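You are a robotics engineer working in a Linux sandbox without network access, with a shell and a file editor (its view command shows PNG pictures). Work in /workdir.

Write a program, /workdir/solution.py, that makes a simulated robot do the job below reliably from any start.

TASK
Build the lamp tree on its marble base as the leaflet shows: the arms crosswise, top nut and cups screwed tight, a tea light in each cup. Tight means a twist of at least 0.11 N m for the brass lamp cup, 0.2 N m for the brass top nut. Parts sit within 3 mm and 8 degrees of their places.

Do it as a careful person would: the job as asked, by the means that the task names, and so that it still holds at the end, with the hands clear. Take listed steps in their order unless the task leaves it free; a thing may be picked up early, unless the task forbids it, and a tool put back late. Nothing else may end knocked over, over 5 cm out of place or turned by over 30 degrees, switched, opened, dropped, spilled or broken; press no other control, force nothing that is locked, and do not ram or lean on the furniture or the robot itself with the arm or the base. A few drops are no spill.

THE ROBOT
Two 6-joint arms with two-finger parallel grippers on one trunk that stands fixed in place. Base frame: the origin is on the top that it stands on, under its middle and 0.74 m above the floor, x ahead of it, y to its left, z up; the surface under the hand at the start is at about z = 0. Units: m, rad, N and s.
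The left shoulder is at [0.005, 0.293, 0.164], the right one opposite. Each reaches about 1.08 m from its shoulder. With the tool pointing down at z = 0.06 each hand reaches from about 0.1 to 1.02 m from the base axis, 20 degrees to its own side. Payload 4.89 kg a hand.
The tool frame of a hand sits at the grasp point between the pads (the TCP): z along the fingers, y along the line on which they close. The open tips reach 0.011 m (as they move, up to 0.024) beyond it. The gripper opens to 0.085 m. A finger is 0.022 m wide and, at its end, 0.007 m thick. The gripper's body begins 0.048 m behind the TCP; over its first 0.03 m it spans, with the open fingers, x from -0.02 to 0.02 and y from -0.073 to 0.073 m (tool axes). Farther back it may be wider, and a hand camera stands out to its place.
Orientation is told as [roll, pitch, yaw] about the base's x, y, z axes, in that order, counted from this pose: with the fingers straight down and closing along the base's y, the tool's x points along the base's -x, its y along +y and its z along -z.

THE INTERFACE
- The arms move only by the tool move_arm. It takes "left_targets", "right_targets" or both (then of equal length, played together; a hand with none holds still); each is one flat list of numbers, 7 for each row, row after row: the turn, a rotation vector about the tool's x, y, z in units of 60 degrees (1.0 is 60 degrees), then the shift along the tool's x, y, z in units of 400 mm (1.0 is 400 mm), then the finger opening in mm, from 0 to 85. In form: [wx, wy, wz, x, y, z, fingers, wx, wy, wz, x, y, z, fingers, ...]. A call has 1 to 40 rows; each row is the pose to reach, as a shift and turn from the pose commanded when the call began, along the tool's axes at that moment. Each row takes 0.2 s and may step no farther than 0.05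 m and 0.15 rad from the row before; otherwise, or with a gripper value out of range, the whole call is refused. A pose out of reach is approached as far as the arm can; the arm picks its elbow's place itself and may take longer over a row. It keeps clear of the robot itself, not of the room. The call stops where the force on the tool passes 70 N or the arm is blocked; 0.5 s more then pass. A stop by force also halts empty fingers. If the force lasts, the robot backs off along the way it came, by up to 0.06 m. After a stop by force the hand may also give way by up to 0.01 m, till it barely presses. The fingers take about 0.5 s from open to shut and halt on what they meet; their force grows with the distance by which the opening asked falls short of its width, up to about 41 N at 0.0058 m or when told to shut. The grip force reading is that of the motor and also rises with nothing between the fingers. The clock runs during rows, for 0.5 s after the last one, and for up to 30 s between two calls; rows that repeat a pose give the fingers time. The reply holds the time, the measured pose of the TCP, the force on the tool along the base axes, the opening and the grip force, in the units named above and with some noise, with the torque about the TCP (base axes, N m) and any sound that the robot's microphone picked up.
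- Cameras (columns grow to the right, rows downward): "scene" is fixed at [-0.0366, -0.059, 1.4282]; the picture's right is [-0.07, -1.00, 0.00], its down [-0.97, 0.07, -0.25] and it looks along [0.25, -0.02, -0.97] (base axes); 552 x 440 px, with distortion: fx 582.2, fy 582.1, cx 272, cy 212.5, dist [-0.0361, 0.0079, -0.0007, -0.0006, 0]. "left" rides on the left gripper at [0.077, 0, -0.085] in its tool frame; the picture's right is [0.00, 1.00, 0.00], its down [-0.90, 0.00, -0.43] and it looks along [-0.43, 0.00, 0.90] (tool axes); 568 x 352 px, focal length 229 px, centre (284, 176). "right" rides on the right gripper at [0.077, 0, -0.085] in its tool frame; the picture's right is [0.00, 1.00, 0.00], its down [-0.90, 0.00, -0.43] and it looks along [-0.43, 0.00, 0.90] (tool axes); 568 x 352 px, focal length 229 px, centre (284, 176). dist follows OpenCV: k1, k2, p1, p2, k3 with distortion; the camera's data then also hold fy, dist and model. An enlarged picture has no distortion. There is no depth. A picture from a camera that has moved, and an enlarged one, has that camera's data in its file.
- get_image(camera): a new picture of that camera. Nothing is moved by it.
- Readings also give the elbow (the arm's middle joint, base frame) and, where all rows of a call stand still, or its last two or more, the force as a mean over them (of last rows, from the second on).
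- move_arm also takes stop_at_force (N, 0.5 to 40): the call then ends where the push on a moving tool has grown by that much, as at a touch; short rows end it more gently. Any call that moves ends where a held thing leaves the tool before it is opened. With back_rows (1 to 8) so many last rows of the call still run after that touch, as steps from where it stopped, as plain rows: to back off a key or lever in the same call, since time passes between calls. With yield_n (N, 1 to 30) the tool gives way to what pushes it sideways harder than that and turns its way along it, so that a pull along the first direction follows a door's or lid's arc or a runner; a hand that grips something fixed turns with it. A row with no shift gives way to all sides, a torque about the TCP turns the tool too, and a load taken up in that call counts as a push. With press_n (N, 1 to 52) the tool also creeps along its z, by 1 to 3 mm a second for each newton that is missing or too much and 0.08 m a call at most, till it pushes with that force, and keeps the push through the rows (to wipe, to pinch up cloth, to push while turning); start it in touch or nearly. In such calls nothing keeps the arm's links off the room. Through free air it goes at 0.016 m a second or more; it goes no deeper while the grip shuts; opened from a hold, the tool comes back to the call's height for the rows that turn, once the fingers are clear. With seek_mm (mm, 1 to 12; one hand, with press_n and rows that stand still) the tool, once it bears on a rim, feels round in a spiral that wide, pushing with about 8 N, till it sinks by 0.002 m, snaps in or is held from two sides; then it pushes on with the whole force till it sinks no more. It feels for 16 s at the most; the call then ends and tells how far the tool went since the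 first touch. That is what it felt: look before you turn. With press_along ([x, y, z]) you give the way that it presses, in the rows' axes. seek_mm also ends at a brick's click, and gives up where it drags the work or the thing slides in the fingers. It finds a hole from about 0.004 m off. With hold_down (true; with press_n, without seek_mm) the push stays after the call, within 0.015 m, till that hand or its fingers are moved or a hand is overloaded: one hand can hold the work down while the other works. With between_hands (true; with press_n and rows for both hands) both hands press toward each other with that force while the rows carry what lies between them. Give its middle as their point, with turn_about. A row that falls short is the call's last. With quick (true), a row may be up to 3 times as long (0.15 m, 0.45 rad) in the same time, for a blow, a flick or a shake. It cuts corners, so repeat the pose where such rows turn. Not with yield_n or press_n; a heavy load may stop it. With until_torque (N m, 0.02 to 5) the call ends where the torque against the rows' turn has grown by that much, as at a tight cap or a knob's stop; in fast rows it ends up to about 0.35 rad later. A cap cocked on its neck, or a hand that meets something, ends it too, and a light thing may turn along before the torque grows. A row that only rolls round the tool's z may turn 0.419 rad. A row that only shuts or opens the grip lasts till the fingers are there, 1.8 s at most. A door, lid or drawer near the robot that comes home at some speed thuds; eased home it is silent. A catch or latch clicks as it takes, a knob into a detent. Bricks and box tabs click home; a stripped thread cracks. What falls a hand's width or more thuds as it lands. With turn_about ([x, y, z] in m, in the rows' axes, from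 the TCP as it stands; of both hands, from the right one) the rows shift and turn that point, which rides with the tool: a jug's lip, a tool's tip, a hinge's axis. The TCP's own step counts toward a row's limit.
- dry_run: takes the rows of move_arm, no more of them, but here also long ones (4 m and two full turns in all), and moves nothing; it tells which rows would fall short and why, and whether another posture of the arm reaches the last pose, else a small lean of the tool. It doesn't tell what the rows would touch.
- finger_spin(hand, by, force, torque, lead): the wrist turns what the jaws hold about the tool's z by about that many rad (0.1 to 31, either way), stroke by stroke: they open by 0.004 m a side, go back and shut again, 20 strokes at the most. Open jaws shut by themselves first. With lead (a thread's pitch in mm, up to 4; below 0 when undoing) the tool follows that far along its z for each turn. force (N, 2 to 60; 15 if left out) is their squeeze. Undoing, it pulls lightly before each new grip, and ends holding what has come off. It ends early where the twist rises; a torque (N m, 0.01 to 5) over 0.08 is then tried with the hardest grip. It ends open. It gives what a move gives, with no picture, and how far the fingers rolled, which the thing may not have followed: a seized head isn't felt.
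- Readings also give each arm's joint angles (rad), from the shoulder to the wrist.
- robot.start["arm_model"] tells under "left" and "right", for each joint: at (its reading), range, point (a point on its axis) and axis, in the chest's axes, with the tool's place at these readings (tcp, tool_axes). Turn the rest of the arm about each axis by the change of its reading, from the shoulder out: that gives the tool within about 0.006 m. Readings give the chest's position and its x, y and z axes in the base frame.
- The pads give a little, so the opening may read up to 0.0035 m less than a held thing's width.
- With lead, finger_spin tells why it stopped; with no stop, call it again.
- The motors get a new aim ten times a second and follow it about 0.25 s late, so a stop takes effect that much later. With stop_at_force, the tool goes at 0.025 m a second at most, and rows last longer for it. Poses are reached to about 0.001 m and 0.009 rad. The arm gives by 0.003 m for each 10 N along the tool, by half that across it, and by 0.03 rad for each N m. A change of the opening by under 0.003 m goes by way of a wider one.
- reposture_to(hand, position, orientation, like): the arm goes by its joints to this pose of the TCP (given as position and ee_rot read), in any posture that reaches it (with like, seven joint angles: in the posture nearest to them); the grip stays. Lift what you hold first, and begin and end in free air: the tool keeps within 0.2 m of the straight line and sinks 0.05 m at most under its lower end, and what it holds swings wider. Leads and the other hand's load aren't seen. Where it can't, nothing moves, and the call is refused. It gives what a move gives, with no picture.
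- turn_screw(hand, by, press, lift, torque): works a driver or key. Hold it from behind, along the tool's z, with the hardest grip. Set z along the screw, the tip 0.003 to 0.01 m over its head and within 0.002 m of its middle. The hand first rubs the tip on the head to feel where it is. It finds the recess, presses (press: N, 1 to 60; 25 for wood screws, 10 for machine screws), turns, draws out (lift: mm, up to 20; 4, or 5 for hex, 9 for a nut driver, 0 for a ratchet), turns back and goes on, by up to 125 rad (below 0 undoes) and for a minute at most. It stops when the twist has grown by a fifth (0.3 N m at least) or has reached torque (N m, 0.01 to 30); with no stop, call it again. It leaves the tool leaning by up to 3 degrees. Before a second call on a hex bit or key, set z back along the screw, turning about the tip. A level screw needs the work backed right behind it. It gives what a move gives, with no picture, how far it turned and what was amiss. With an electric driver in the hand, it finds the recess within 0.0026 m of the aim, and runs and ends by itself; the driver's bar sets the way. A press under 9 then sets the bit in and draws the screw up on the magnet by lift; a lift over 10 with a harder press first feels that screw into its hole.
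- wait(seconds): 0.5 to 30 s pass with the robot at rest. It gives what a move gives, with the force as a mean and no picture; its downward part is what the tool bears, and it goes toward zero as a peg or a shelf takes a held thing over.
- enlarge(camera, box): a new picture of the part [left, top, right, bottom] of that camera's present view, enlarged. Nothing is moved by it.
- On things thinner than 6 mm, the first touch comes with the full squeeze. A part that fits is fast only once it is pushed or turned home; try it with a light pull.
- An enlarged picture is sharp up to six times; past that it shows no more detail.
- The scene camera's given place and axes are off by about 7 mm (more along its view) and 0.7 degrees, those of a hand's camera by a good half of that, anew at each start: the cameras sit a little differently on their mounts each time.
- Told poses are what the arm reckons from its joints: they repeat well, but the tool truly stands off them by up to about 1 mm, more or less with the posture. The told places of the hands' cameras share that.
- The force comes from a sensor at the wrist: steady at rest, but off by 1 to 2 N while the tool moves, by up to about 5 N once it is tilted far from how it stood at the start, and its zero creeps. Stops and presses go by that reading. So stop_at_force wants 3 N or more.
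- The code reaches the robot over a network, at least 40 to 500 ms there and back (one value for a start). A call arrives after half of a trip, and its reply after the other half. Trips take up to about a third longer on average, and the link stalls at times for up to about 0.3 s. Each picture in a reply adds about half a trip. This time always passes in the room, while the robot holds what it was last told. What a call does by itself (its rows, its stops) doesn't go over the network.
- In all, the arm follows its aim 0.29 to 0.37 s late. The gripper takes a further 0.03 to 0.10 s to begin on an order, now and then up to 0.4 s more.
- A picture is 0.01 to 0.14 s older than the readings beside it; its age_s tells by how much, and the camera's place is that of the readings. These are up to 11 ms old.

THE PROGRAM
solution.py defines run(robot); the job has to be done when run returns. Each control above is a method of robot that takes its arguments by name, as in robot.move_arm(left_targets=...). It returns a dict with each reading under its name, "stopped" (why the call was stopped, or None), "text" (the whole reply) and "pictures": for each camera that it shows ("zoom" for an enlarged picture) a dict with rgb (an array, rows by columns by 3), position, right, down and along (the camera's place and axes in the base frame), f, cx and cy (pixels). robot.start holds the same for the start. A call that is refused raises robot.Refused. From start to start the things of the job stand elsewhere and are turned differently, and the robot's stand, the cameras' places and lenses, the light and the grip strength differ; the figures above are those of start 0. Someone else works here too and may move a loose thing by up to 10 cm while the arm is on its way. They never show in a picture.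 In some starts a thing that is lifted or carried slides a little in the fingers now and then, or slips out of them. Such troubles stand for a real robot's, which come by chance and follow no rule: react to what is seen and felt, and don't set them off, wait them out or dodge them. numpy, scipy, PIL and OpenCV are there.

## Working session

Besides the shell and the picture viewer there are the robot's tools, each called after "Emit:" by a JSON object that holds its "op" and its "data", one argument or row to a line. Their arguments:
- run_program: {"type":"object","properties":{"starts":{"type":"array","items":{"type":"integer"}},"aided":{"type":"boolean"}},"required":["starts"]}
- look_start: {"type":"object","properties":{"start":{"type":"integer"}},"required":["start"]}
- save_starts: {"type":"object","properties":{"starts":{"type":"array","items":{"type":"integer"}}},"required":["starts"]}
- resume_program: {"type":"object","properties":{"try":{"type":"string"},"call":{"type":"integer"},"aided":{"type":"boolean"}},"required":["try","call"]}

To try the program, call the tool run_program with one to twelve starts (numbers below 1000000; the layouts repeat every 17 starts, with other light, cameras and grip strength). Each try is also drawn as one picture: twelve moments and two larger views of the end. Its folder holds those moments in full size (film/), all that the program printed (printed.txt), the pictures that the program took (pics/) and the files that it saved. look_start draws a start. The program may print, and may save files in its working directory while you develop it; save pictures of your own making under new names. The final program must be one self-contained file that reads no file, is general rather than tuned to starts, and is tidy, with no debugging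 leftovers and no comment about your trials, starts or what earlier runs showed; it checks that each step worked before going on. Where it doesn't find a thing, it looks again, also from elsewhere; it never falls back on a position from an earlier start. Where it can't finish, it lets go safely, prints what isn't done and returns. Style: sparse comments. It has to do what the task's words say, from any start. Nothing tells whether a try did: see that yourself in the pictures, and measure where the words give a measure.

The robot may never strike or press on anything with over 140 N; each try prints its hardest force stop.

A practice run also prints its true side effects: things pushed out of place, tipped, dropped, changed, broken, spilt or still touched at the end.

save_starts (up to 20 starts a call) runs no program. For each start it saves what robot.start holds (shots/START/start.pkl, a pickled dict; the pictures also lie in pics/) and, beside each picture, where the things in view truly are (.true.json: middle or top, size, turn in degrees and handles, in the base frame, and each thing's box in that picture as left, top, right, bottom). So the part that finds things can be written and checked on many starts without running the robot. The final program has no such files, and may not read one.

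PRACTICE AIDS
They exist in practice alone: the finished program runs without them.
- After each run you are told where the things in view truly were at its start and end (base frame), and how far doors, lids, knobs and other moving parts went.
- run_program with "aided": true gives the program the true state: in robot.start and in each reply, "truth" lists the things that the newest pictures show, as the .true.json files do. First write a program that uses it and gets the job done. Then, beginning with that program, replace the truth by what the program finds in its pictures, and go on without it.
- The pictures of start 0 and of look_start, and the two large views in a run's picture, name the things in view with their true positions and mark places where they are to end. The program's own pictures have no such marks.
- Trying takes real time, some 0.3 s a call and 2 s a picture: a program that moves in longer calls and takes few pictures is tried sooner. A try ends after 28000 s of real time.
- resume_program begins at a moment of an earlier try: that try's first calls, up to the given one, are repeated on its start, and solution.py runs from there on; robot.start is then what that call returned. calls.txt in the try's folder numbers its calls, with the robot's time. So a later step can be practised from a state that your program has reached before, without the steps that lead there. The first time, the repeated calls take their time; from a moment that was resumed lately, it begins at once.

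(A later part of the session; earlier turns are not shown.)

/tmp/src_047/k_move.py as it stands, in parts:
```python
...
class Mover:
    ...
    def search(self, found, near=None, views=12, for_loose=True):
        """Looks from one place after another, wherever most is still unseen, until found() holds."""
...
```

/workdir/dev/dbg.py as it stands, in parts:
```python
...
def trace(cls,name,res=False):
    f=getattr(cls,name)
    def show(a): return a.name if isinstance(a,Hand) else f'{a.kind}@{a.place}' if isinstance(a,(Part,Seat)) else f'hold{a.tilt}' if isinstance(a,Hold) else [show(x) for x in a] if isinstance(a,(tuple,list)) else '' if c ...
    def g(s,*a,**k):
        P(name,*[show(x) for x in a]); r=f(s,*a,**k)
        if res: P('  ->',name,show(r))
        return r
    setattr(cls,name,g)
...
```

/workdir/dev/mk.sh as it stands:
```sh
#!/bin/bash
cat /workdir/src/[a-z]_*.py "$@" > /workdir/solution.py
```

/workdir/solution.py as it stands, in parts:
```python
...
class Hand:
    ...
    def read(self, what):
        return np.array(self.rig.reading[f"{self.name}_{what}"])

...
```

Emit:
{"op": "run_program", "data": {
  "starts": [93,94,95,96,97,98,99,100,101,102,103,104]
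}}

```text
start 93: the program ran to its end; ended at 1769 s after 1157 calls; force stops 0; side effects: none; picture: runs/050_start93/film.png
truly, at the start (base frame, m): marble lamp base middle [0.281, -0.019, 0.084], turned -54.0 degrees; red bead middle [0.14, 0.134, 0.02], turned -137.0 degrees; long lamp arm middle [0.409, 0.158, 0.012], turned -86.0 degrees; tea light middle [0.233, -0.363, 0.009], turned 130.0 degrees; tea light middle [0.132, -0.202, 0.009], turned 156.0 degrees; green bead middle [0.063, 0.222, 0.028], turned -23.0 degrees; short lamp arm middle [0.32, 0.223, 0.012], turned -77.0 degrees; tea light middle [0.525, -0.348, 0.009], turned 115.0 degrees; tea light middle [0.42, -0.048, 0.009], turned 41.0 degrees; brass lamp cup middle [0.121, 0.031, 0.012], turned 126.0 degrees; brass lamp cup middle [0.397, -0.197, 0.012], turned 120.0 degrees; brass lamp cup middle [0.353, -0.383, 0.012], turned 7.0 degrees; brass lamp cup middle [0.36, -0.275, 0.012], turned 173.0 degrees; brass top nut middle [0.212, 0.361, 0.023], turned 115.0 degrees; lamp tree leaflet middle [0.583, -0.084, 0.133], turned -91.0 degrees
truly, at the end (base frame, m): marble lamp base middle [0.28, -0.019, 0.084], turned -54.0 degrees; red bead middle [0.28, -0.019, 0.052], turned -139.0 degrees; long lamp arm middle [0.28, -0.019, 0.083], turned 32.0 degrees; tea light middle [0.244, 0.038, 0.178], turned 130.0 degrees; tea light middle [0.317, -0.077, 0.178], turned 156.0 degrees; green bead middle [0.28, -0.019, 0.114], turned -27.0 degrees; short lamp arm middle [0.28, -0.019, 0.153], turned -58.0 degrees; tea light middle [0.364, 0.034, 0.109], turned 101.0 degrees; tea light middle [0.196, -0.073, 0.109], turned 41.0 degrees; brass lamp cup middle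 [0.365, 0.035, 0.099], turned 140.0 degrees; brass lamp cup middle [0.316, -0.077, 0.168], turned 105.0 degrees; brass lamp cup middle [0.196, -0.073, 0.099], turned 29.0 degrees; brass lamp cup middle [0.244, 0.039, 0.168], turned -67.0 degrees; brass top nut middle [0.28, -0.019, 0.18], turned 95.0 degrees
The lamp tree is finished.
clock 1768.8

start 94: the program ran to its end; ended at 1609 s after 1132 calls; force stops 0; side effects: none; picture: runs/050_start94/film.png
truly, at the start (base frame, m): marble lamp base middle [0.22, -0.019, 0.084], turned 172.0 degrees; red bead middle [0.205, 0.16, 0.02], turned -179.0 degrees; long lamp arm middle [0.476, 0.251, 0.012], turned -94.0 degrees; tea light middle [0.377, -0.307, 0.009], turned 173.0 degrees; tea light middle [0.483, -0.195, 0.009], turned -167.0 degrees; green bead middle [0.184, 0.373, 0.028], turned -123.0 degrees; short lamp arm middle [0.353, 0.15, 0.012], turned 179.0 degrees; tea light middle [0.161, -0.242, 0.009], turned 8.0 degrees; tea light middle [0.27, -0.139, 0.009], turned 65.0 degrees; brass lamp cup middle [0.343, -0.07, 0.012], turned -67.0 degrees; brass lamp cup middle [0.431, -0.103, 0.012], turned 85.0 degrees; brass lamp cup middle [0.471, -0.001, 0.012], turned 91.0 degrees; brass lamp cup middle [0.357, -0.214, 0.012], turned 106.0 degrees; brass top nut middle [0.119, 0.09, 0.023], turned -156.0 degrees; lamp tree leaflet middle [0.635, 0.0, 0.133], turned -90.0 degrees
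truly, at the end (base frame, m): marble lamp base middle [0.22, -0.019, 0.084], turned 172.0 degrees; red bead middle [0.221, -0.019, 0.052], turned 178.0 degrees; long lamp arm middle [0.22, -0.019, 0.083], turned -11.0 degrees; tea light middle [0.235, 0.047, 0.178], turned 170.0 degrees; tea light middle [0.122, -0.001, 0.109], turned -144.0 degrees; green bead middle [0.219, -0.019, 0.114], turned -127.0 degrees; short lamp arm middle [0.22, -0.019, 0.153], turned -102.0 degrees; tea light middle [0.206, -0.086, 0.178], turned 7.0 degrees; tea light middle [0.318, -0.039, 0.109], turned 80.0 degrees; brass lamp cup middle [0.206, -0.086, 0.168], turned -89.0 degrees; brass lamp cup middle [0.319, -0.038, 0.099], turned 77.0 degrees; brass lamp cup middle [0.122, 0.0, 0.099], turned 114.0 degrees; brass lamp cup middle [0.235, 0.047, 0.168], turned 178.0 degrees; brass top nut middle [0.22, -0.019, 0.18], turned 151.0 degrees
truly, parts that move: painted swivel lid turns from 0 (shut) to 135 (open) degrees: 130 at the start, 130 to 130 on the way, 130 at the end
The lamp tree is finished.
clock 1609.1

start 95: the program ran to its end; ended at 1836 s after 1215 calls; force stops 0; side effects: none; picture: runs/050_start95/film.png
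truly, at the start (base frame, m): marble lamp base middle [0.239, 0.007, 0.084], turned -112.0 degrees; red bead middle [0.418, -0.026, 0.02], turned 12.0 degrees; long lamp arm middle [0.46, 0.226, 0.012], turned -83.0 degrees; tea light middle [0.179, -0.316, 0.009], turned -105.0 degrees; tea light middle [0.493, -0.33, 0.009], turned 153.0 degrees; green bead middle [0.281, 0.393, 0.028], turned 65.0 degrees; short lamp arm middle [0.356, 0.274, 0.012], turned -87.0 degrees; tea light middle [0.348, -0.401, 0.009], turned -25.0 degrees; tea light middle [0.327, -0.181, 0.009], turned 109.0 degrees; brass lamp cup middle [0.253, -0.192, 0.012], turned 12.0 degrees; brass lamp cup middle [0.473, -0.196, 0.012], turned -91.0 degrees; brass lamp cup middle [0.098, -0.173, 0.012], turned -95.0 degrees; brass lamp cup middle [0.403, 0.065, 0.012], turned 170.0 degrees; brass top nut middle [0.297, 0.257, 0.023], turned -170.0 degrees; lamp tree leaflet middle [0.615, -0.018, 0.133], turned -88.0 degrees; painted pine box middle [0.423, 0.5, 0.013], turned -88.0 degrees
truly, at the end (base frame, m): marble lamp base middle [0.239, 0.007, 0.084], turned -113.0 degrees; red bead middle [0.239, 0.007, 0.052], turned 10.0 degrees; long lamp arm middle [0.239, 0.007, 0.083], turned -26.0 degrees; tea light middle [0.208, -0.053, 0.178], turned -143.0 degrees; tea light middle [0.149, 0.052, 0.109], turned 153.0 degrees; green bead middle [0.239, 0.008, 0.114], turned 61.0 degrees; short lamp arm middle [0.239, 0.007, 0.153], turned 63.0 degrees; tea light middle [0.269, 0.068, 0.178], turned -26.0 degrees; tea light middle [0.329, -0.037, 0.109], turned 116.0 degrees; brass lamp cup middle [0.149, 0.052, 0.099], turned 57.0 degrees; brass lamp cup middle [0.269, 0.068, 0.168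], turned -39.0 degrees; brass lamp cup middle [0.208, -0.053, 0.168], turned 160.0 degrees; brass lamp cup middle [0.328, -0.037, 0.099], turned 108.0 degrees; brass top nut middle [0.239, 0.007, 0.18], turned 180.0 degrees
the top nut slipped out of the fingers; trying again
The lamp tree is finished.
clock 1835.7

start 96: the program ran to its end; ended at 1854 s after 1238 calls; force stops 0; side effects: none; picture: runs/050_start96/film.png
truly, at the start (base frame, m): marble lamp base middle [0.249, 0.012, 0.084], turned -93.0 degrees; red bead middle [0.337, 0.182, 0.02], turned -78.0 degrees; long lamp arm middle [0.091, 0.157, 0.012], turned -72.0 degrees; tea light middle [0.312, -0.343, 0.009], turned 11.0 degrees; tea light middle [0.153, -0.099, 0.009], turned -87.0 degrees; green bead middle [0.101, -0.042, 0.028], turned -83.0 degrees; short lamp arm middle [0.433, 0.338, 0.012], turned -108.0 degrees; tea light middle [0.444, -0.253, 0.009], turned 145.0 degrees; brass lamp cup middle [0.276, -0.249, 0.012], turned -53.0 degrees; brass lamp cup middle [0.192, -0.277, 0.012], turned 1.0 degrees; brass lamp cup middle [0.364, 0.049, 0.012], turned -69.0 degrees; brass lamp cup middle [0.28, -0.159, 0.012], turned 144.0 degrees; brass top nut middle [0.177, 0.265, 0.023], turned 99.0 degrees; lamp tree leaflet middle [0.519, 0.019, 0.133], turned -88.0 degrees
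truly, at the end (base frame, m): marble lamp base middle [0.249, 0.013, 0.084], turned -93.0 degrees; red bead middle [0.249, 0.012, 0.052], turned -81.0 degrees; long lamp arm middle [0.249, 0.013, 0.083], turned -7.0 degrees; tea light middle [0.257, 0.08, 0.178], turned 11.0 degrees; tea light middle [0.348, 0.0, 0.109], turned -101.0 degrees; green bead middle [0.248, 0.013, 0.114], turned -88.0 degrees; short lamp arm middle [0.249, 0.013, 0.153], turned -97.0 degrees; tea light middle [0.15, 0.024, 0.109], turned 115.0 degrees; tea light middle [0.241, -0.055, 0.178], turned 2.0 degrees; brass lamp cup middle [0.15, 0.024, 0.099], turned -47.0 degrees; brass lamp cup middle [0.258, 0.08, 0.168], turned 46.0 degrees; brass lamp cup middle [0.24, -0.055, 0.168], turned 118.0 degrees; brass lamp cup middle [0.348, 0.001, 0.099], turned -120.0 degrees; brass top nut middle [0.249, 0.013, 0.18], turned 91.0 degrees
The lamp tree is finished.
clock 1854.3

start 97: the program ran to its end; ended at 2019 s after 1341 calls; force stops 0; side effects: none; picture: runs/050_start97/film.png
truly, at the start (base frame, m): marble lamp base middle [0.295, -0.286, 0.084], turned -94.0 degrees; red bead middle [0.176, -0.338, 0.02], turned -116.0 degrees; long lamp arm middle [0.534, -0.032, 0.012], turned 4.0 degrees; tea light middle [0.313, -0.424, 0.009], turned -112.0 degrees; tea light middle [0.321, -0.682, 0.009], turned -107.0 degrees; green bead middle [0.463, -0.219, 0.028], turned -161.0 degrees; short lamp arm middle [0.334, -0.114, 0.012], turned 70.0 degrees; tea light middle [0.474, -0.361, 0.009], turned -90.0 degrees; tea light middle [0.338, -0.605, 0.009], turned -11.0 degrees; brass lamp cup middle [0.152, -0.636, 0.012], turned -99.0 degrees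; brass lamp cup middle [0.175, -0.717, 0.012], turned -23.0 degrees; brass lamp cup middle [0.24, -0.496, 0.012], turned -48.0 degrees; brass lamp cup middle [0.362, -0.535, 0.012], turned -65.0 degrees; brass top nut middle [0.254, -0.095, 0.023], turned 28.0 degrees; lamp tree leaflet middle [0.635, -0.3, 0.133], turned -90.0 degrees; red pot middle [0.323, 0.155, 0.009], turned -90.0 degrees
truly, at the end (base frame, m): marble lamp base middle [0.294, -0.287, 0.084], turned -94.0 degrees; red bead middle [0.293, -0.287, 0.052], turned -130.0 degrees; long lamp arm middle [0.294, -0.287, 0.083], turned 82.0 degrees; tea light middle [0.308, -0.189, 0.109], turned -81.0 degrees; tea light middle [0.279, -0.386, 0.109], turned -99.0 degrees; green bead middle [0.294, -0.287, 0.114], turned -148.0 degrees; short lamp arm middle [0.294, -0.287, 0.153], turned 171.0 degrees; tea light middle [0.36, -0.297, 0.178], turned -90.0 degrees; tea light middle [0.227, -0.276, 0.178], turned -35.0 degrees; brass lamp cup middle [0.308, -0.188, 0.099], turned 87.0 degrees; brass lamp cup middle [0.279, -0.386, 0.099], turned -10.0 degrees; brass lamp cup middle [0.361, -0.297, 0.168], turned -79.0 degrees; brass lamp cup middle [0.226, -0.277, 0.168], turned -130.0 degrees; brass top nut middle [0.294, -0.287, 0.18], turned 11.0 degrees
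truly, parts that move: painted swivel lid turns from 0 (shut) to 135 (open) degrees: 130 at the start, 130 to 130 on the way, 130 at the end
the cup slipped out of the fingers; trying again
The lamp tree is finished.
clock 2018.6

start 98: the program ran to its end; ended at 2036 s after 1330 calls; force stops 0; side effects: none; picture: runs/050_start98/film.png
truly, at the start (base frame, m): marble lamp base middle [0.269, 0.032, 0.084], turned -116.0 degrees; red bead middle [0.316, 0.165, 0.02], turned 3.0 degrees; long lamp arm middle [0.472, 0.158, 0.012], turned -100.0 degrees; tea light middle [0.422, -0.122, 0.009], turned 45.0 degrees; tea light middle [0.282, -0.363, 0.009], turned 129.0 degrees; green bead middle [0.318, 0.242, 0.028], turned -18.0 degrees; short lamp arm middle [0.391, 0.329, 0.012], turned 166.0 degrees; tea light middle [0.495, -0.113, 0.009], turned -175.0 degrees; brass lamp cup middle [0.192, -0.155, 0.012], turned -129.0 degrees; brass lamp cup middle [0.467, -0.008, 0.012], turned -176.0 degrees; brass lamp cup middle [0.446, -0.199, 0.012], turned -3.0 degrees; brass lamp cup middle [0.573, -0.296, 0.012], turned -127.0 degrees; brass top nut middle [0.554, 0.248, 0.023], turned 91.0 degrees; lamp tree leaflet middle [0.635, 0.0, 0.133], turned -90.0 degrees
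truly, at the end (base frame, m): marble lamp base middle [0.269, 0.031, 0.084], turned -117.0 degrees; red bead middle [0.269, 0.032, 0.052], turned 1.0 degrees; long lamp arm middle [0.269, 0.031, 0.083], turned -121.0 degrees; tea light middle [0.217, -0.055, 0.109], turned 45.0 degrees; tea light middle [0.211, 0.067, 0.178], turned 40.0 degrees; green bead middle [0.269, 0.031, 0.114], turned -23.0 degrees; short lamp arm middle [0.269, 0.031, 0.153], turned 149.0 degrees; tea light middle [0.327, -0.004, 0.178], turned -151.0 degrees; tea light middle [0.321, 0.117, 0.109], turned -175.0 degrees; brass lamp cup middle [0.211, 0.067, 0.168], turned -9.0 degrees; brass lamp cup middle [0.327, -0.004, 0.168], turned 162.0 degrees; brass lamp cup middle [0.217, -0.055, 0.099], turned 55.0 degrees; brass lamp cup middle [0.32, 0.117, 0.099], turned 54.0 degrees; brass top nut middle [0.269, 0.031, 0.18], turned 73.0 degrees
truly, parts that move: painted swivel lid turns from 0 (shut) to 135 (open) degrees: 130 at the start, 130 to 130 on the way, 130 at the end
the tea light slipped out of the fingers; trying again
the tea light slipped out of the fingers; trying again
The lamp tree is finished.
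clock 2036.4

start 99: the program ran to its end; ended at 1889 s after 1166 calls; force stops 0; side effects: none; picture: runs/050_start99/film.png
truly, at the start (base frame, m): marble lamp base middle [0.322, -0.063, 0.084], turned 30.0 degrees; red bead middle [0.166, 0.022, 0.02], turned 10.0 degrees; long lamp arm middle [0.454, 0.208, 0.012], turned -88.0 degrees; tea light middle [0.393, -0.266, 0.009], turned -167.0 degrees; tea light middle [0.469, -0.365, 0.009], turned 174.0 degrees; green bead middle [0.176, 0.324, 0.028], turned -59.0 degrees; short lamp arm middle [0.36, 0.174, 0.012], turned -97.0 degrees; tea light middle [0.156, -0.19, 0.009], turned -61.0 degrees; tea light middle [0.471, -0.034, 0.009], turned -2.0 degrees; brass lamp cup middle [0.267, 0.069, 0.012], turned -83.0 degrees; brass lamp cup middle [0.19, -0.118, 0.012], turned 11.0 degrees; brass lamp cup middle [0.463, -0.21, 0.012], turned 30.0 degrees; brass lamp cup middle [0.242, -0.424, 0.012], turned -55.0 degrees; brass top nut middle [0.181, 0.193, 0.023], turned -3.0 degrees; lamp tree leaflet middle [0.63, -0.043, 0.133], turned -90.0 degrees
truly, at the end (base frame, m): marble lamp base middle [0.321, -0.062, 0.084], turned 28.0 degrees; red bead middle [0.321, -0.062, 0.052], turned 7.0 degrees; long lamp arm middle [0.321, -0.062, 0.083], turned -155.0 degrees; tea light middle [0.229, -0.103, 0.109], turned -167.0 degrees; tea light middle [0.412, -0.02, 0.109], turned 173.0 degrees; green bead middle [0.321, -0.062, 0.114], turned -64.0 degrees; short lamp arm middle [0.321, -0.062, 0.153], turned -66.0 degrees; tea light middle [0.293, 0.001, 0.178], turned -53.0 degrees; tea light middle [0.349, -0.124, 0.178], turned -25.0 degrees; brass lamp cup middle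 [0.23, -0.104, 0.099], turned 126.0 degrees; brass lamp cup middle [0.349, -0.124, 0.168], turned 130.0 degrees; brass lamp cup middle [0.412, -0.02, 0.099], turned -173.0 degrees; brass lamp cup middle [0.293, 0.0, 0.168], turned 20.0 degrees; brass top nut middle [0.321, -0.062, 0.18], turned -21.0 degrees
truly, parts that move: painted swivel lid turns from 0 (shut) to 135 (open) degrees: 130 at the start, 130 to 130 on the way, 130 at the end
The lamp tree is finished.
clock 1888.5

start 100: the program ran to its end; ended at 1676 s after 1152 calls; force stops 0; side effects: none; picture: runs/050_start100/film.png
truly, at the start (base frame, m): marble lamp base middle [0.264, 0.091, 0.084], turned -70.0 degrees; long lamp arm middle [0.442, 0.318, 0.012], turned 92.0 degrees; tea light middle [0.563, -0.347, 0.009], turned 78.0 degrees; tea light middle [0.487, -0.188, 0.009], turned 75.0 degrees; green bead middle [0.323, 0.38, 0.028], turned 106.0 degrees; short lamp arm middle [0.322, 0.305, 0.012], turned 167.0 degrees; tea light middle [0.26, -0.1, 0.009], turned 156.0 degrees; tea light middle [0.354, -0.147, 0.009], turned 155.0 degrees; brass lamp cup middle [0.327, -0.295, 0.012], turned 50.0 degrees; brass lamp cup middle [0.2, -0.321, 0.012], turned 129.0 degrees; brass lamp cup middle [0.348, -0.042, 0.012], turned -71.0 degrees; brass lamp cup middle [0.377, -0.218, 0.012], turned -107.0 degrees; brass top nut middle [0.387, 0.218, 0.023], turned 178.0 degrees; lamp tree leaflet middle [0.635, 0.0, 0.133], turned -90.0 degrees
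truly, at the end (base frame, m): marble lamp base middle [0.264, 0.09, 0.084], turned -71.0 degrees; red bead middle [0.264, 0.09, 0.052], turned -74.0 degrees; long lamp arm middle [0.264, 0.091, 0.083], turned 106.0 degrees; tea light middle [0.198, 0.072, 0.178], turned 85.0 degrees; tea light middle [0.236, 0.187, 0.109], turned 158.0 degrees; green bead middle [0.264, 0.09, 0.114], turned 101.0 degrees; short lamp arm middle [0.264, 0.09, 0.153], turned -165.0 degrees; tea light middle [0.329, 0.107, 0.178], turned 154.0 degrees; tea light middle [0.292, -0.005, 0.109], turned 155.0 degrees; brass lamp cup middle [0.292, -0.005, 0.099], turned 127.0 degrees; brass lamp cup middle [0.198, 0.073, 0.168], turned -60.0 degrees; brass lamp cup middle [0.236, 0.187, 0.099], turned -132.0 degrees; brass lamp cup middle [0.33, 0.108, 0.168], turned -62.0 degrees; brass top nut middle [0.264, 0.091, 0.18], turned 130.0 degrees
the cup slipped out of the fingers; trying again
The lamp tree is finished.
clock 1675.7

start 101: the program ran to its end; ended at 1837 s after 1203 calls; force stops 0; side effects: none; picture: runs/050_start101/film.png
truly, at the start (base frame, m): marble lamp base middle [0.408, -0.034, 0.084], turned 38.0 degrees; red bead middle [0.334, 0.314, 0.02], turned -119.0 degrees; long lamp arm middle [0.472, 0.314, 0.012], turned 53.0 degrees; tea light middle [0.326, -0.304, 0.009], turned -48.0 degrees; tea light middle [0.448, -0.375, 0.009], turned 32.0 degrees; green bead middle [0.213, 0.303, 0.028], turned 26.0 degrees; short lamp arm middle [0.192, 0.029, 0.012], turned -169.0 degrees; tea light middle [0.276, -0.066, 0.009], turned -29.0 degrees; brass lamp cup middle [0.537, -0.268, 0.012], turned 80.0 degrees; brass lamp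 cup middle [0.287, -0.225, 0.012], turned -15.0 degrees; brass lamp cup middle [0.409, -0.255, 0.012], turned 28.0 degrees; brass lamp cup middle [0.257, -0.366, 0.012], turned 0.0 degrees; brass top nut middle [0.5, 0.12, 0.023], turned -39.0 degrees; lamp tree leaflet middle [0.633, -0.014, 0.133], turned -90.0 degrees
truly, at the end (base frame, m): marble lamp base middle [0.409, -0.034, 0.084], turned 38.0 degrees; red bead middle [0.409, -0.034, 0.052], turned -91.0 degrees; long lamp arm middle [0.409, -0.034, 0.083], turned 35.0 degrees; tea light middle [0.326, -0.091, 0.109], turned -49.0 degrees; tea light middle [0.447, -0.09, 0.178], turned 25.0 degrees; green bead middle [0.409, -0.033, 0.114], turned 22.0 degrees; short lamp arm middle [0.409, -0.034, 0.153], turned 123.0 degrees; tea light middle [0.372, 0.023, 0.178], turned -133.0 degrees; tea light middle [0.491, 0.023, 0.109], turned 17.0 degrees; brass lamp cup middle [0.446, -0.091, 0.168], turned 132.0 degrees; brass lamp cup middle [0.491, 0.023, 0.099], turned -16.0 degrees; brass lamp cup middle [0.327, -0.091, 0.099], turned 53.0 degrees; brass lamp cup middle [0.371, 0.023, 0.168], turned 83.0 degrees; brass top nut middle [0.409, -0.034, 0.18], turned -61.0 degrees
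truly, parts that move: painted swivel lid turns from 0 (shut) to 135 (open) degrees: 130 at the start, 130 to 130 on the way, 130 at the end
The lamp tree is finished.
clock 1837.0

start 102: the program ran to its end; ended at 1756 s after 1262 calls; force stops 0; side effects: none; picture: runs/050_start102/film.png
truly, at the start (base frame, m): marble lamp base middle [0.24, 0.041, 0.084], turned 9.0 degrees; red bead middle [0.455, -0.113, 0.02], turned -78.0 degrees; long lamp arm middle [0.466, 0.266, 0.012], turned -96.0 degrees; tea light middle [0.325, -0.443, 0.009], turned -79.0 degrees; tea light middle [0.291, -0.11, 0.009], turned -174.0 degrees; green bead middle [0.407, 0.076, 0.028], turned 136.0 degrees; short lamp arm middle [0.33, 0.224, 0.012], turned 8.0 degrees; tea light middle [0.531, -0.337, 0.009], turned 42.0 degrees; tea light middle [0.413, -0.194, 0.009], turned 24.0 degrees; brass lamp cup middle [0.408, -0.399, 0.012], turned 79.0 degrees; brass lamp cup middle [0.273, -0.2, 0.012], turned 55.0 degrees; brass lamp cup middle [0.297, -0.286, 0.012], turned 93.0 degrees; brass lamp cup middle [0.404, -0.026, 0.012], turned 145.0 degrees; brass top nut middle [0.493, 0.067, 0.023], turned -28.0 degrees; lamp tree leaflet middle [0.635, 0.0, 0.133], turned -90.0 degrees
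truly, at the end (base frame, m): marble lamp base middle [0.24, 0.039, 0.084], turned 6.0 degrees; red bead middle [0.241, 0.039, 0.052], turned -82.0 degrees; long lamp arm middle [0.24, 0.039, 0.083], turned -88.0 degrees; tea light middle [0.172, 0.036, 0.178], turned -87.0 degrees; tea light middle [0.236, 0.139, 0.109], turned 163.0 degrees; green bead middle [0.24, 0.04, 0.114], turned 114.0 degrees; short lamp arm middle [0.24, 0.039, 0.153], turned 2.0 degrees; tea light middle [0.308, 0.041, 0.178], turned 41.0 degrees; tea light middle [0.244, -0.061, 0.109], turned 24.0 degrees; brass lamp cup middle [0.172, 0.037, 0.168], turned 92.0 degrees; brass lamp cup middle [0.308, 0.041, 0.168], turned 55.0 degrees; brass lamp cup middle [0.236, 0.139, 0.099], turned 101.0 degrees; brass lamp cup middle [0.244, -0.061, 0.099], turned -6.0 degrees; brass top nut middle [0.24, 0.039, 0.18], turned -168.0 degrees
the fingers missed the cup; trying again
The lamp tree is finished.
clock 1756.3

start 103: the program ran to its end; ended at 2357 s after 1317 calls; force stops 0; side effects: none; picture: runs/050_start103/film.png
truly, at the start (base frame, m): marble lamp base middle [0.301, -0.02, 0.084], turned -96.0 degrees; red bead middle [0.139, 0.029, 0.02], turned -112.0 degrees; long lamp arm middle [0.453, 0.25, 0.012], turned -76.0 degrees; tea light middle [0.232, -0.402, 0.009], turned 67.0 degrees; tea light middle [0.445, -0.087, 0.009], turned -162.0 degrees; green bead middle [0.351, 0.141, 0.028], turned -21.0 degrees; short lamp arm middle [0.266, 0.233, 0.012], turned -110.0 degrees; tea light middle [0.457, -0.187, 0.009], turned 4.0 degrees; tea light middle [0.255, -0.308, 0.009], turned 85.0 degrees; brass lamp cup middle [0.337, -0.152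, 0.012], turned -27.0 degrees; brass lamp cup middle [0.35, -0.228, 0.012], turned 75.0 degrees; brass lamp cup middle [0.099, -0.145, 0.012], turned -132.0 degrees; brass lamp cup middle [0.18, -0.188, 0.012], turned -25.0 degrees; brass top nut middle [0.228, 0.092, 0.023], turned 157.0 degrees; lamp tree leaflet middle [0.626, -0.002, 0.133], turned -89.0 degrees
truly, at the end (base frame, m): marble lamp base middle [0.301, -0.02, 0.084], turned -96.0 degrees; red bead middle [0.301, -0.021, 0.052], turned -114.0 degrees; long lamp arm middle [0.301, -0.02, 0.083], turned -100.0 degrees; tea light middle [0.233, -0.009, 0.178], turned 67.0 degrees; tea light middle [0.284, -0.12, 0.109], turned -162.0 degrees; green bead middle [0.301, -0.02, 0.114], turned -26.0 degrees; short lamp arm middle [0.301, -0.02, 0.153], turned 170.0 degrees; tea light middle [0.317, 0.078, 0.109], turned 11.0 degrees; tea light middle [0.368, -0.033, 0.178], turned 84.0 degrees; brass lamp cup middle [0.317, 0.078, 0.099], turned -58.0 degrees; brass lamp cup middle [0.284, -0.119, 0.099], turned 178.0 degrees; brass lamp cup middle [0.234, -0.008, 0.168], turned 168.0 degrees; brass lamp cup middle [0.367, -0.033, 0.168], turned -10.0 degrees; brass top nut middle [0.301, -0.02, 0.18], turned -93.0 degrees
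truly, parts that move: painted swivel lid turns from 0 (shut) to 135 (open) degrees: 130 at the start, 130 to 130 on the way, 130 at the end
the fingers missed the short arm; trying again
The lamp tree is finished.
clock 2356.3

start 104: the program ran to its end; ended at 1951 s after 1216 calls; force stops 0; side effects: none; picture: runs/050_start104/film.png
truly, at the start (base frame, m): marble lamp base middle [0.325, 0.099, 0.084], turned 84.0 degrees; red bead middle [0.226, 0.249, 0.02], turned -152.0 degrees; long lamp arm middle [0.484, 0.169, 0.012], turned 80.0 degrees; tea light middle [0.411, -0.132, 0.009], turned 49.0 degrees; tea light middle [0.206, -0.375, 0.009], turned -154.0 degrees; green bead middle [0.161, 0.115, 0.028], turned 15.0 degrees; short lamp arm middle [0.406, 0.379, 0.012], turned 6.0 degrees; tea light middle [0.463, -0.353, 0.009], turned 35.0 degrees; tea light middle [0.355, -0.012, 0.009], turned -17.0 degrees; brass lamp cup middle [0.251, -0.287, 0.012], turned -111.0 degrees; brass lamp cup middle [0.263, -0.033, 0.012], turned 146.0 degrees; brass lamp cup middle [0.314, -0.146, 0.012], turned 90.0 degrees; brass lamp cup middle [0.42, -0.215, 0.012], turned -95.0 degrees; brass top nut middle [0.306, 0.223, 0.023], turned 140.0 degrees; lamp tree leaflet middle [0.634, 0.001, 0.133], turned -90.0 degrees; painted pine box middle [0.423, 0.5, 0.013], turned -88.0 degrees
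truly, at the end (base frame, m): marble lamp base middle [0.324, 0.1, 0.084], turned 84.0 degrees; red bead middle [0.324, 0.099, 0.052], turned -154.0 degrees; long lamp arm middle [0.324, 0.1, 0.083], turned 81.0 degrees; tea light middle [0.308, 0.001, 0.109], turned 49.0 degrees; tea light middle [0.391, 0.087, 0.178], turned -153.0 degrees; green bead middle [0.324, 0.099, 0.114], turned 11.0 degrees; short lamp arm middle [0.324, 0.1, 0.153], turned -10.0 degrees; tea light middle [0.341, 0.199, 0.109], turned 57.0 degrees; tea light middle [0.258, 0.112, 0.178], turned -9.0 degrees; brass lamp cup middle [0.391, 0.088, 0.168], turned -118.0 degrees; brass lamp cup middle [0.257, 0.112, 0.168], turned -87.0 degrees; brass lamp cup middle [0.34, 0.198, 0.099], turned 29.0 degrees; brass lamp cup middle [0.308, 0.001, 0.099], turned -29.0 degrees; brass top nut middle [0.324, 0.1, 0.18], turned -105.0 degrees
The lamp tree is finished.
clock 1950.4
```

```bash
cd /workdir && cp -r src /tmp/src_050 && python3 - <<'E'
import re,glob,numpy as np
for f in sorted(glob.glob('runs/050_start*/trace.txt')):
    cur=None;out=[]
    for l in open(f):
        if ' fasten ' in l and '->' not in l and 'TROUBLE' not in l:
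            cur=[l.split('fasten ')[1].split('@')[0],[],[]];out.append(cur)
        m=re.search(r'stroke .* F \[(.*?)\]',l)
        if m and cur: cur[1].append(np.array(m.group(1).split(),float))
        m=re.search(r'tighten (top nut|cup) ([\d.]+) grip ([\d.]+)',l)
        if m and cur: cur[2].append(f"{float(m.group(2)):.3f}@{m.group(3)}")
        if '-> fasten' in l: cur=None
    print(f.split('/')[1],' | '.join(f"{n[0]}{n.split()[1][0]} F{np.linalg.norm(np.array(F)[:,:2],axis=1).max():.1f} n{len(F)} {','.join(T)}" for n,F,T in out if F))
E
grep -h "tighten top nut" runs/050_start*/trace.txt | cut -c1-330 | head -24; grep -h "tighten cup" runs/050_start103/trace.txt | cut -c1-600 | head
```

```text
050_start100 lt F0.8 n8 0.280@27.6 | rc F0.7 n5 0.240@28.0 | lc F1.0 n4 0.240@26.2 | rc F4.0 n9 0.240@28.0 | rc F4.0 n9 0.240@27.5
050_start101 lt F5.3 n8 0.330@36.4 | rc F3.3 n4 0.240@36.0 | rc F2.7 n9 0.240@36.3 | rc F4.4 n9 0.240@36.7 | rc F4.3 n9 0.240@36.7
050_start102 rt F4.4 n8 0.220@25.7 | rc F0.8 n4 0.240@24.1 | rc F4.1 n12 0.240@25.7 | rc F0.7 n9 0.240@25.7 | rc F3.0 n9 0.240@25.7
050_start103 lt F4.5 n8 0.330@42.8 | rc F1.0 n4 0.240@42.9 | rc F4.9 n7 0.240@42.4 | rc F3.8 n9 0.240@42.3 | rc F3.6 n9 0.240@43.2
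050_start104 lt F1.0 n8 0.338@35.9 | rc F3.3 n4 0.240@35.5 | lc F1.2 n5 0.240@35.7 | rc F3.9 n9 0.240@35.2 | lc F4.0 n9 0.240@35.7
050_start93 lt F2.1 n8 0.330@41.9 | rc F1.2 n4 0.240@41.0 | lc F0.8 n6 0.240@41.8 | lc F1.0 n9 0.240@40.4 | rc F1.8 n9 0.240@41.0
050_start94 lt F3.4 n8 0.360@40.1 | lc F6.4 n7 0.240@40.1 | lc F1.6 n4 0.240@39.4 | rc F2.7 n9 0.240@39.3 | lc F1.3 n9 0.240@39.5
050_start95 lt F4.0 n8 0.330@34.0 | lc F4.6 n7 0.240@33.1 | lc F0.9 n4 0.240@33.5 | lc F3.7 n9 0.240@33.5 | lc F0.8 n9 0.240@33.2
050_start96 lt F1.3 n8 0.258@24.4 | lc F5.8 n6 0.240@24.7 | rc F4.6 n5 0.240@23.5 | rc F0.9 n9 0.240@24.1 | lc F3.6 n9 0.240@24.5
050_start97 rt F0.9 n9 0.248@24.0 | lc F3.0 n7 0.240@23.2 | lc F3.0 n4 0.240@23.7 | rc F1.5 n9 0.240@23.1 | rc F3.8 n9 0.240@24.1
050_start98 lt F0.9 n8 0.300@25.6 | rc F0.9 n4 0.240@25.7 | rc F3.5 n7 0.240@25.9 | rc F2.8 n9 0.240@25.4 | lc F1.3 n9 0.240@25.8
050_start99 lt F5.2 n8 0.258@20.7 | lc F0.9 n5 0.240@20.6 | lc F3.5 n6 0.240@20.2 | lc F0.6 n9 0.240@21.3 | rc F1.1 n9 0.240@20.5
[ 563.2 c387 p67]   tighten top nut 0.28 grip 27.6 F [-0.1 -0.8 -0.9] [0.1, 0.13, 0.19, 0.25, 0.21, 0.18, 0.14, 0.04, 0.23, 0.29, 0.21, 0.2, 0.15, 0.05, 0.16, 0.29, 0.25, 0.17, 0.17, 0.1, 0.23, 0.28, 0.21, 0.2, 0.11, 0.04, 0.2, 0.28, 0.21, 0.16, 0.1, 0.18, 0.28, 0.25, 0.1, 0.13, 0.06, 0.14, 0.27]
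[ 611.5 c403 p65]   tighten top nut 0.33 grip 36.4 F [0.1 0.2 0.3] [0.09, 0.15, 0.21, 0.32, 0.37, 0.41, 0.34, 0.26, 0.22, 0.29, 0.4, 0.44, 0.36, 0.29, 0.22, 0.2, 0.35, 0.39, 0.33, 0.26, 0.11, 0.3, 0.45, 0.39, 0.33, 0.26, 0.14, 0.23, 0.38]
[ 580.4 c413 p67]   tighten top nut 0.22 grip 25.7 F [-0.2  0.1  0.4] [0.1, 0.17, 0.14, 0.26, 0.2, 0.18, 0.12, 0.08, 0.07, 0.17, 0.22, 0.16, 0.14, 0.08, 0.13, 0.19, 0.2, 0.19, 0.11, 0.1, 0.06, 0.21, 0.2, 0.16, 0.14, 0.02, 0.17, 0.24, 0.17, 0.17, 0.13, 0.05, 0.12, 0.22, 0.18, 0.13, 0.07, 0.01, 0.23]
[ 849.0 c474 p75]   tighten top nut 0.33 grip 42.8 F [ 0.9 -1.3  0.3] [0.12, 0.14, 0.17, 0.23, 0.38, 0.35, 0.42, 0.39, 0.36, 0.29, 0.15, 0.26, 0.4, 0.45, 0.36, 0.28, 0.14, 0.38, 0.44, 0.42, 0.35, 0.26, 0.12, 0.26, 0.4, 0.12, 0.33, 0.27, 0.21, 0.36, 0.5, 0.37, 0.35, 0.23, 0.14, 0.3, 0.45, 0.4]
[ 706.4 c432 p71]   tighten top nut 0.33759999999999996 grip 35.9 F [ 0.3 -0.5 -0.5] [0.06, 0.07, 0.13, 0.2, 0.28, 0.25, 0.31, 0.29, 0.26, 0.18, 0.13, 0.28, 0.33, 0.31, 0.25, 0.18, 0.09, 0.23, 0.34, 0.29, 0.25, 0.12, 0.17, 0.31, 0.36, 0.3, 0.26, 0.16, 0.06, 0.28, 0.33, 0.29, 0.2, 0.06, 0.27, 0.34, 0.32, 0.27, 0.22]
[ 685.8 c443 p67]   tighten top nut 0.33 grip 41.9 F [-1.2 -3.6 -0.1] [0.12, 0.12, 0.22, 0.3, 0.31, 0.22, 0.1, 0.24, 0.38, 0.38, 0.37, 0.3, 0.23, 0.21, 0.39, 0.49, 0.36, 0.31, 0.19, 0.17, 0.28, 0.43, 0.37, 0.3, 0.23, 0.28, 0.4, 0.47]
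[ 615.3 c433 p78]   tighten top nut 0.36 grip 40.1 F [ 3.5  0.1 -0.4] [0.11, 0.08, 0.14, 0.17, 0.32, 0.38, 0.32, 0.27, 0.24, 0.17, 0.24, 0.29, 0.36, 0.26, 0.21, 0.16, 0.14, 0.29, 0.35, 0.28, 0.2, 0.1, 0.29, 0.4, 0.36, 0.28, 0.11, 0.1, 0.2, 0.35, 0.32, 0.27, 0.19, 0.16, 0.11, 0.42, 0.28, 0.25, 0.17]
[ 708.5 c460 p76]   tighten top nut 0.33 grip 34.0 F [ 0.3 -0.1 -0.1] [0.13, 0.2, 0.26, 0.28, 0.34, 0.3, 0.27, 0.22, 0.13, 0.19, 0.28, 0.33, 0.26, 0.23, 0.08, 0.28, 0.34, 0.32, 0.28, 0.21, 0.1, 0.2, 0.32, 0.29, 0.27, 0.18, 0.16, 0.31, 0.39]
[ 716.4 c467 p71]   tighten top nut 0.2576 grip 24.4 F [ 0.4 -0.3  0.4] [0.11, 0.17, 0.19, 0.24, 0.2, 0.13, 0.15, 0.1, 0.08, 0.21, 0.21, 0.17, 0.1, 0.1, 0.15, 0.26, 0.24, 0.19, 0.15, 0.07, 0.12, 0.22, 0.22, 0.17, 0.14, 0.06, 0.22, 0.25, 0.21, 0.17, 0.13, 0.06, 0.19, 0.27, 0.21, 0.16, 0.11, 0.15, 0.26]
[ 940.3 c610 p108]   tighten top nut 0.24760000000000001 grip 24.0 F [-0.1  0.5  0.1] [0.13, 0.18, 0.21, 0.2, 0.16, 0.14, 0.06, 0.05, 0.19, 0.16, 0.17, 0.12, 0.03, 0.15, 0.22, 0.2, 0.17, 0.1, 0.04, 0.12, 0.26, 0.2, 0.15, 0.11, 0.08, 0.24, 0.25, 0.19, 0.13, 0.09, 0.06, 0.19, 0.22, 0.17, 0.13, 0.02, 0.17, 0.25, 0.2]
[ 608.9 c399 p71]   tighten top nut 0.30000000000000004 grip 25.6 F [-0.2 -0.3 -0.6] [0.14, 0.12, 0.15, 0.18, 0.29, 0.21, 0.23, 0.16, 0.14, 0.2, 0.26, 0.29, 0.25, 0.18, 0.1, 0.15, 0.25, 0.27, 0.23, 0.18, 0.1, 0.23, 0.33, 0.25, 0.23, 0.18, 0.1, 0.23, 0.3, 0.24, 0.18, 0.17, 0.16, 0.3, 0.33, 0.24, 0.2, 0.14, 0.13]
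[ 661.2 c406 p66]   tighten top nut 0.2576 grip 20.7 F [-0.9 -0.2  0.3] [0.12, 0.17, 0.22, 0.25, 0.18, 0.16, 0.1, 0.12, 0.22, 0.26, 0.2, 0.15, 0.13, 0.08, 0.16, 0.25, 0.19, 0.15, 0.1, 0.14, 0.26, 0.24, 0.19, 0.15, 0.08, 0.11, 0.26, 0.21, 0.18, 0.15, 0.08, 0.2, 0.17, 0.22, 0.16, 0.12, 0.06, 0.18, 0.26]
[1048.2 c577 p83]   tighten cup 0.24 grip 42.9 F [-3.1 -0.3  0.7] [0.14, 0.14, 0.16, 0.17, 0.18, 0.19, 0.18, 0.19, 0.2, 0.21, 0.2, 0.19, 0.21, 0.19, 0.43]
[1341.1 c737 p95]   tighten cup 0.24 grip 42.4 F [ 2.1 -0.5 -0.2] [0.15, 0.15, 0.15, 0.18, 0.17, 0.19, 0.17, 0.2, 0.2, 0.21, 0.21, 0.19, 0.2, 0.31]
[1609.6 c892 p107]   tighten cup 0.24 grip 42.3 F [ 0.3 -1.3  0. ] [0.17, 0.18, 0.18, 0.2, 0.19, 0.21, 0.21, 0.21, 0.21, 0.2, 0.21, 0.19, 0.35]
[1909.3 c1061 p119]   tighten cup 0.24 grip 43.2 F [1.4 3.9 0.4] [0.14, 0.15, 0.15, 0.17, 0.17, 0.18, 0.17, 0.19, 0.18, 0.19, 0.19, 0.19, 0.19, 0.19, 0.47]
```

View /workdir/runs/050_start98/film.png

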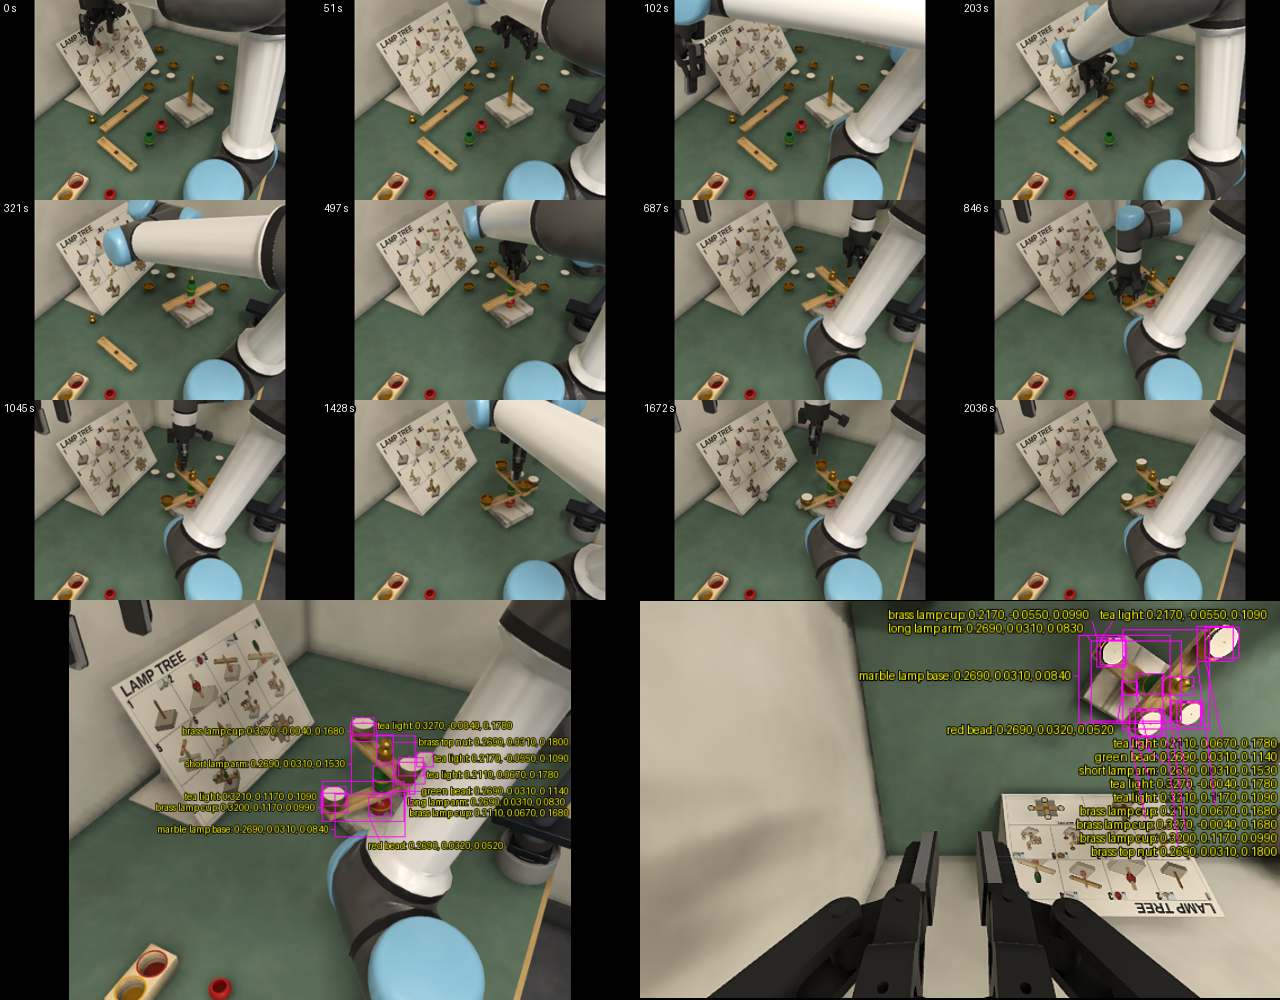

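```bash
cd /workdir && dev/mk.sh && python3 - <<'E'
import ast,re,collections
s=open('solution.py').read(); t=ast.parse(s)
print(len(s.splitlines()), max(map(len,s.splitlines())))
names=collections.Counter(re.findall(r'[A-Za-z_]\w*',s))
defs=[n.name for n in ast.walk(t) if isinstance(n,(ast.FunctionDef,ast.ClassDef))]
defs+=[x.id for n in t.body if isinstance(n,ast.Assign) for tg in n.targets for x in ast.walk(tg) if isinstance(x,ast.Name)]
defs+=[a.asname or a.name for n in t.body if isinstance(n,(ast.Import,ast.ImportFrom)) for a in n.names]
print('unused',[d for d in defs if names[d]<2])
print([l for l in s.splitlines() if re.search(r'open\(|pickle|truth|debug|TODO|print\(',l)])
E
python3 -c "import solution" && sed -n 1,64p solution.py; cp solution.py /tmp/solution_050.py
```

```text
2160 125
unused []
['                print(f"{trouble}; trying again")', '        print("The lamp tree is finished.")', '        print(f"Giving up: {trouble}. Not done: {\', \'.join(lacking)}.")', '        print(f"The hands are not clear: {trouble}.")']
"""Builds the lamp tree: red bead, long arm, green bead, short arm, top nut, four cups, four tea lights."""
from collections import Counter, namedtuple
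from functools import cached_property
from itertools import product

import cv2
import numpy as np
from scipy import ndimage
from scipy.spatial.transform import Rotation

UP = np.array([0.0, 0.0, 1.0])
DOWNWARD = np.diag([-1.0, 1.0, -1.0])
MIRROR = np.array([1.0, -1.0, 1.0])


class Trouble(Exception):
    """A step did not work out."""


class NoWay(Trouble):
    """An arm can't get to a pose."""


def turn(vector):
    return Rotation.from_rotvec(vector).as_matrix()


def turn_vector(matrix):
    return Rotation.from_matrix(matrix).as_rotvec()


def about_z(angle):
    return turn(np.multiply.outer(angle, UP))


def wrap(angle, period=2 * np.pi):
    return (angle + period / 2) % period - period / 2


def nearest_angle(angles, wanted):
    return angles[np.argmin(abs(wrap(angles - wanted)))]


def unit(v):
    return v / np.maximum(np.linalg.norm(v, axis=-1, keepdims=True), 1e-12)


def heading(frame):
    return np.arctan2(frame[1, 0], frame[0, 0])


def tipped(yaw, lean):
    return about_z(yaw) @ turn(np.multiply.outer(lean, [0.0, -1.0, 0.0]))


def tool_frame(yaw, tilt):
    """A negative tilt leans the hand away from its camera, which brings the camera over the fingers."""
    return tipped(yaw, tilt) @ DOWNWARD


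def yaw_and_tilt(frame):
    yaw = np.arctan2(-frame[0, 1], frame[1, 1])
    ahead = frame[:2, 2] @ [np.cos(yaw), np.sin(yaw)]
    return yaw, np.arctan2(ahead, -frame[2, 2])
```

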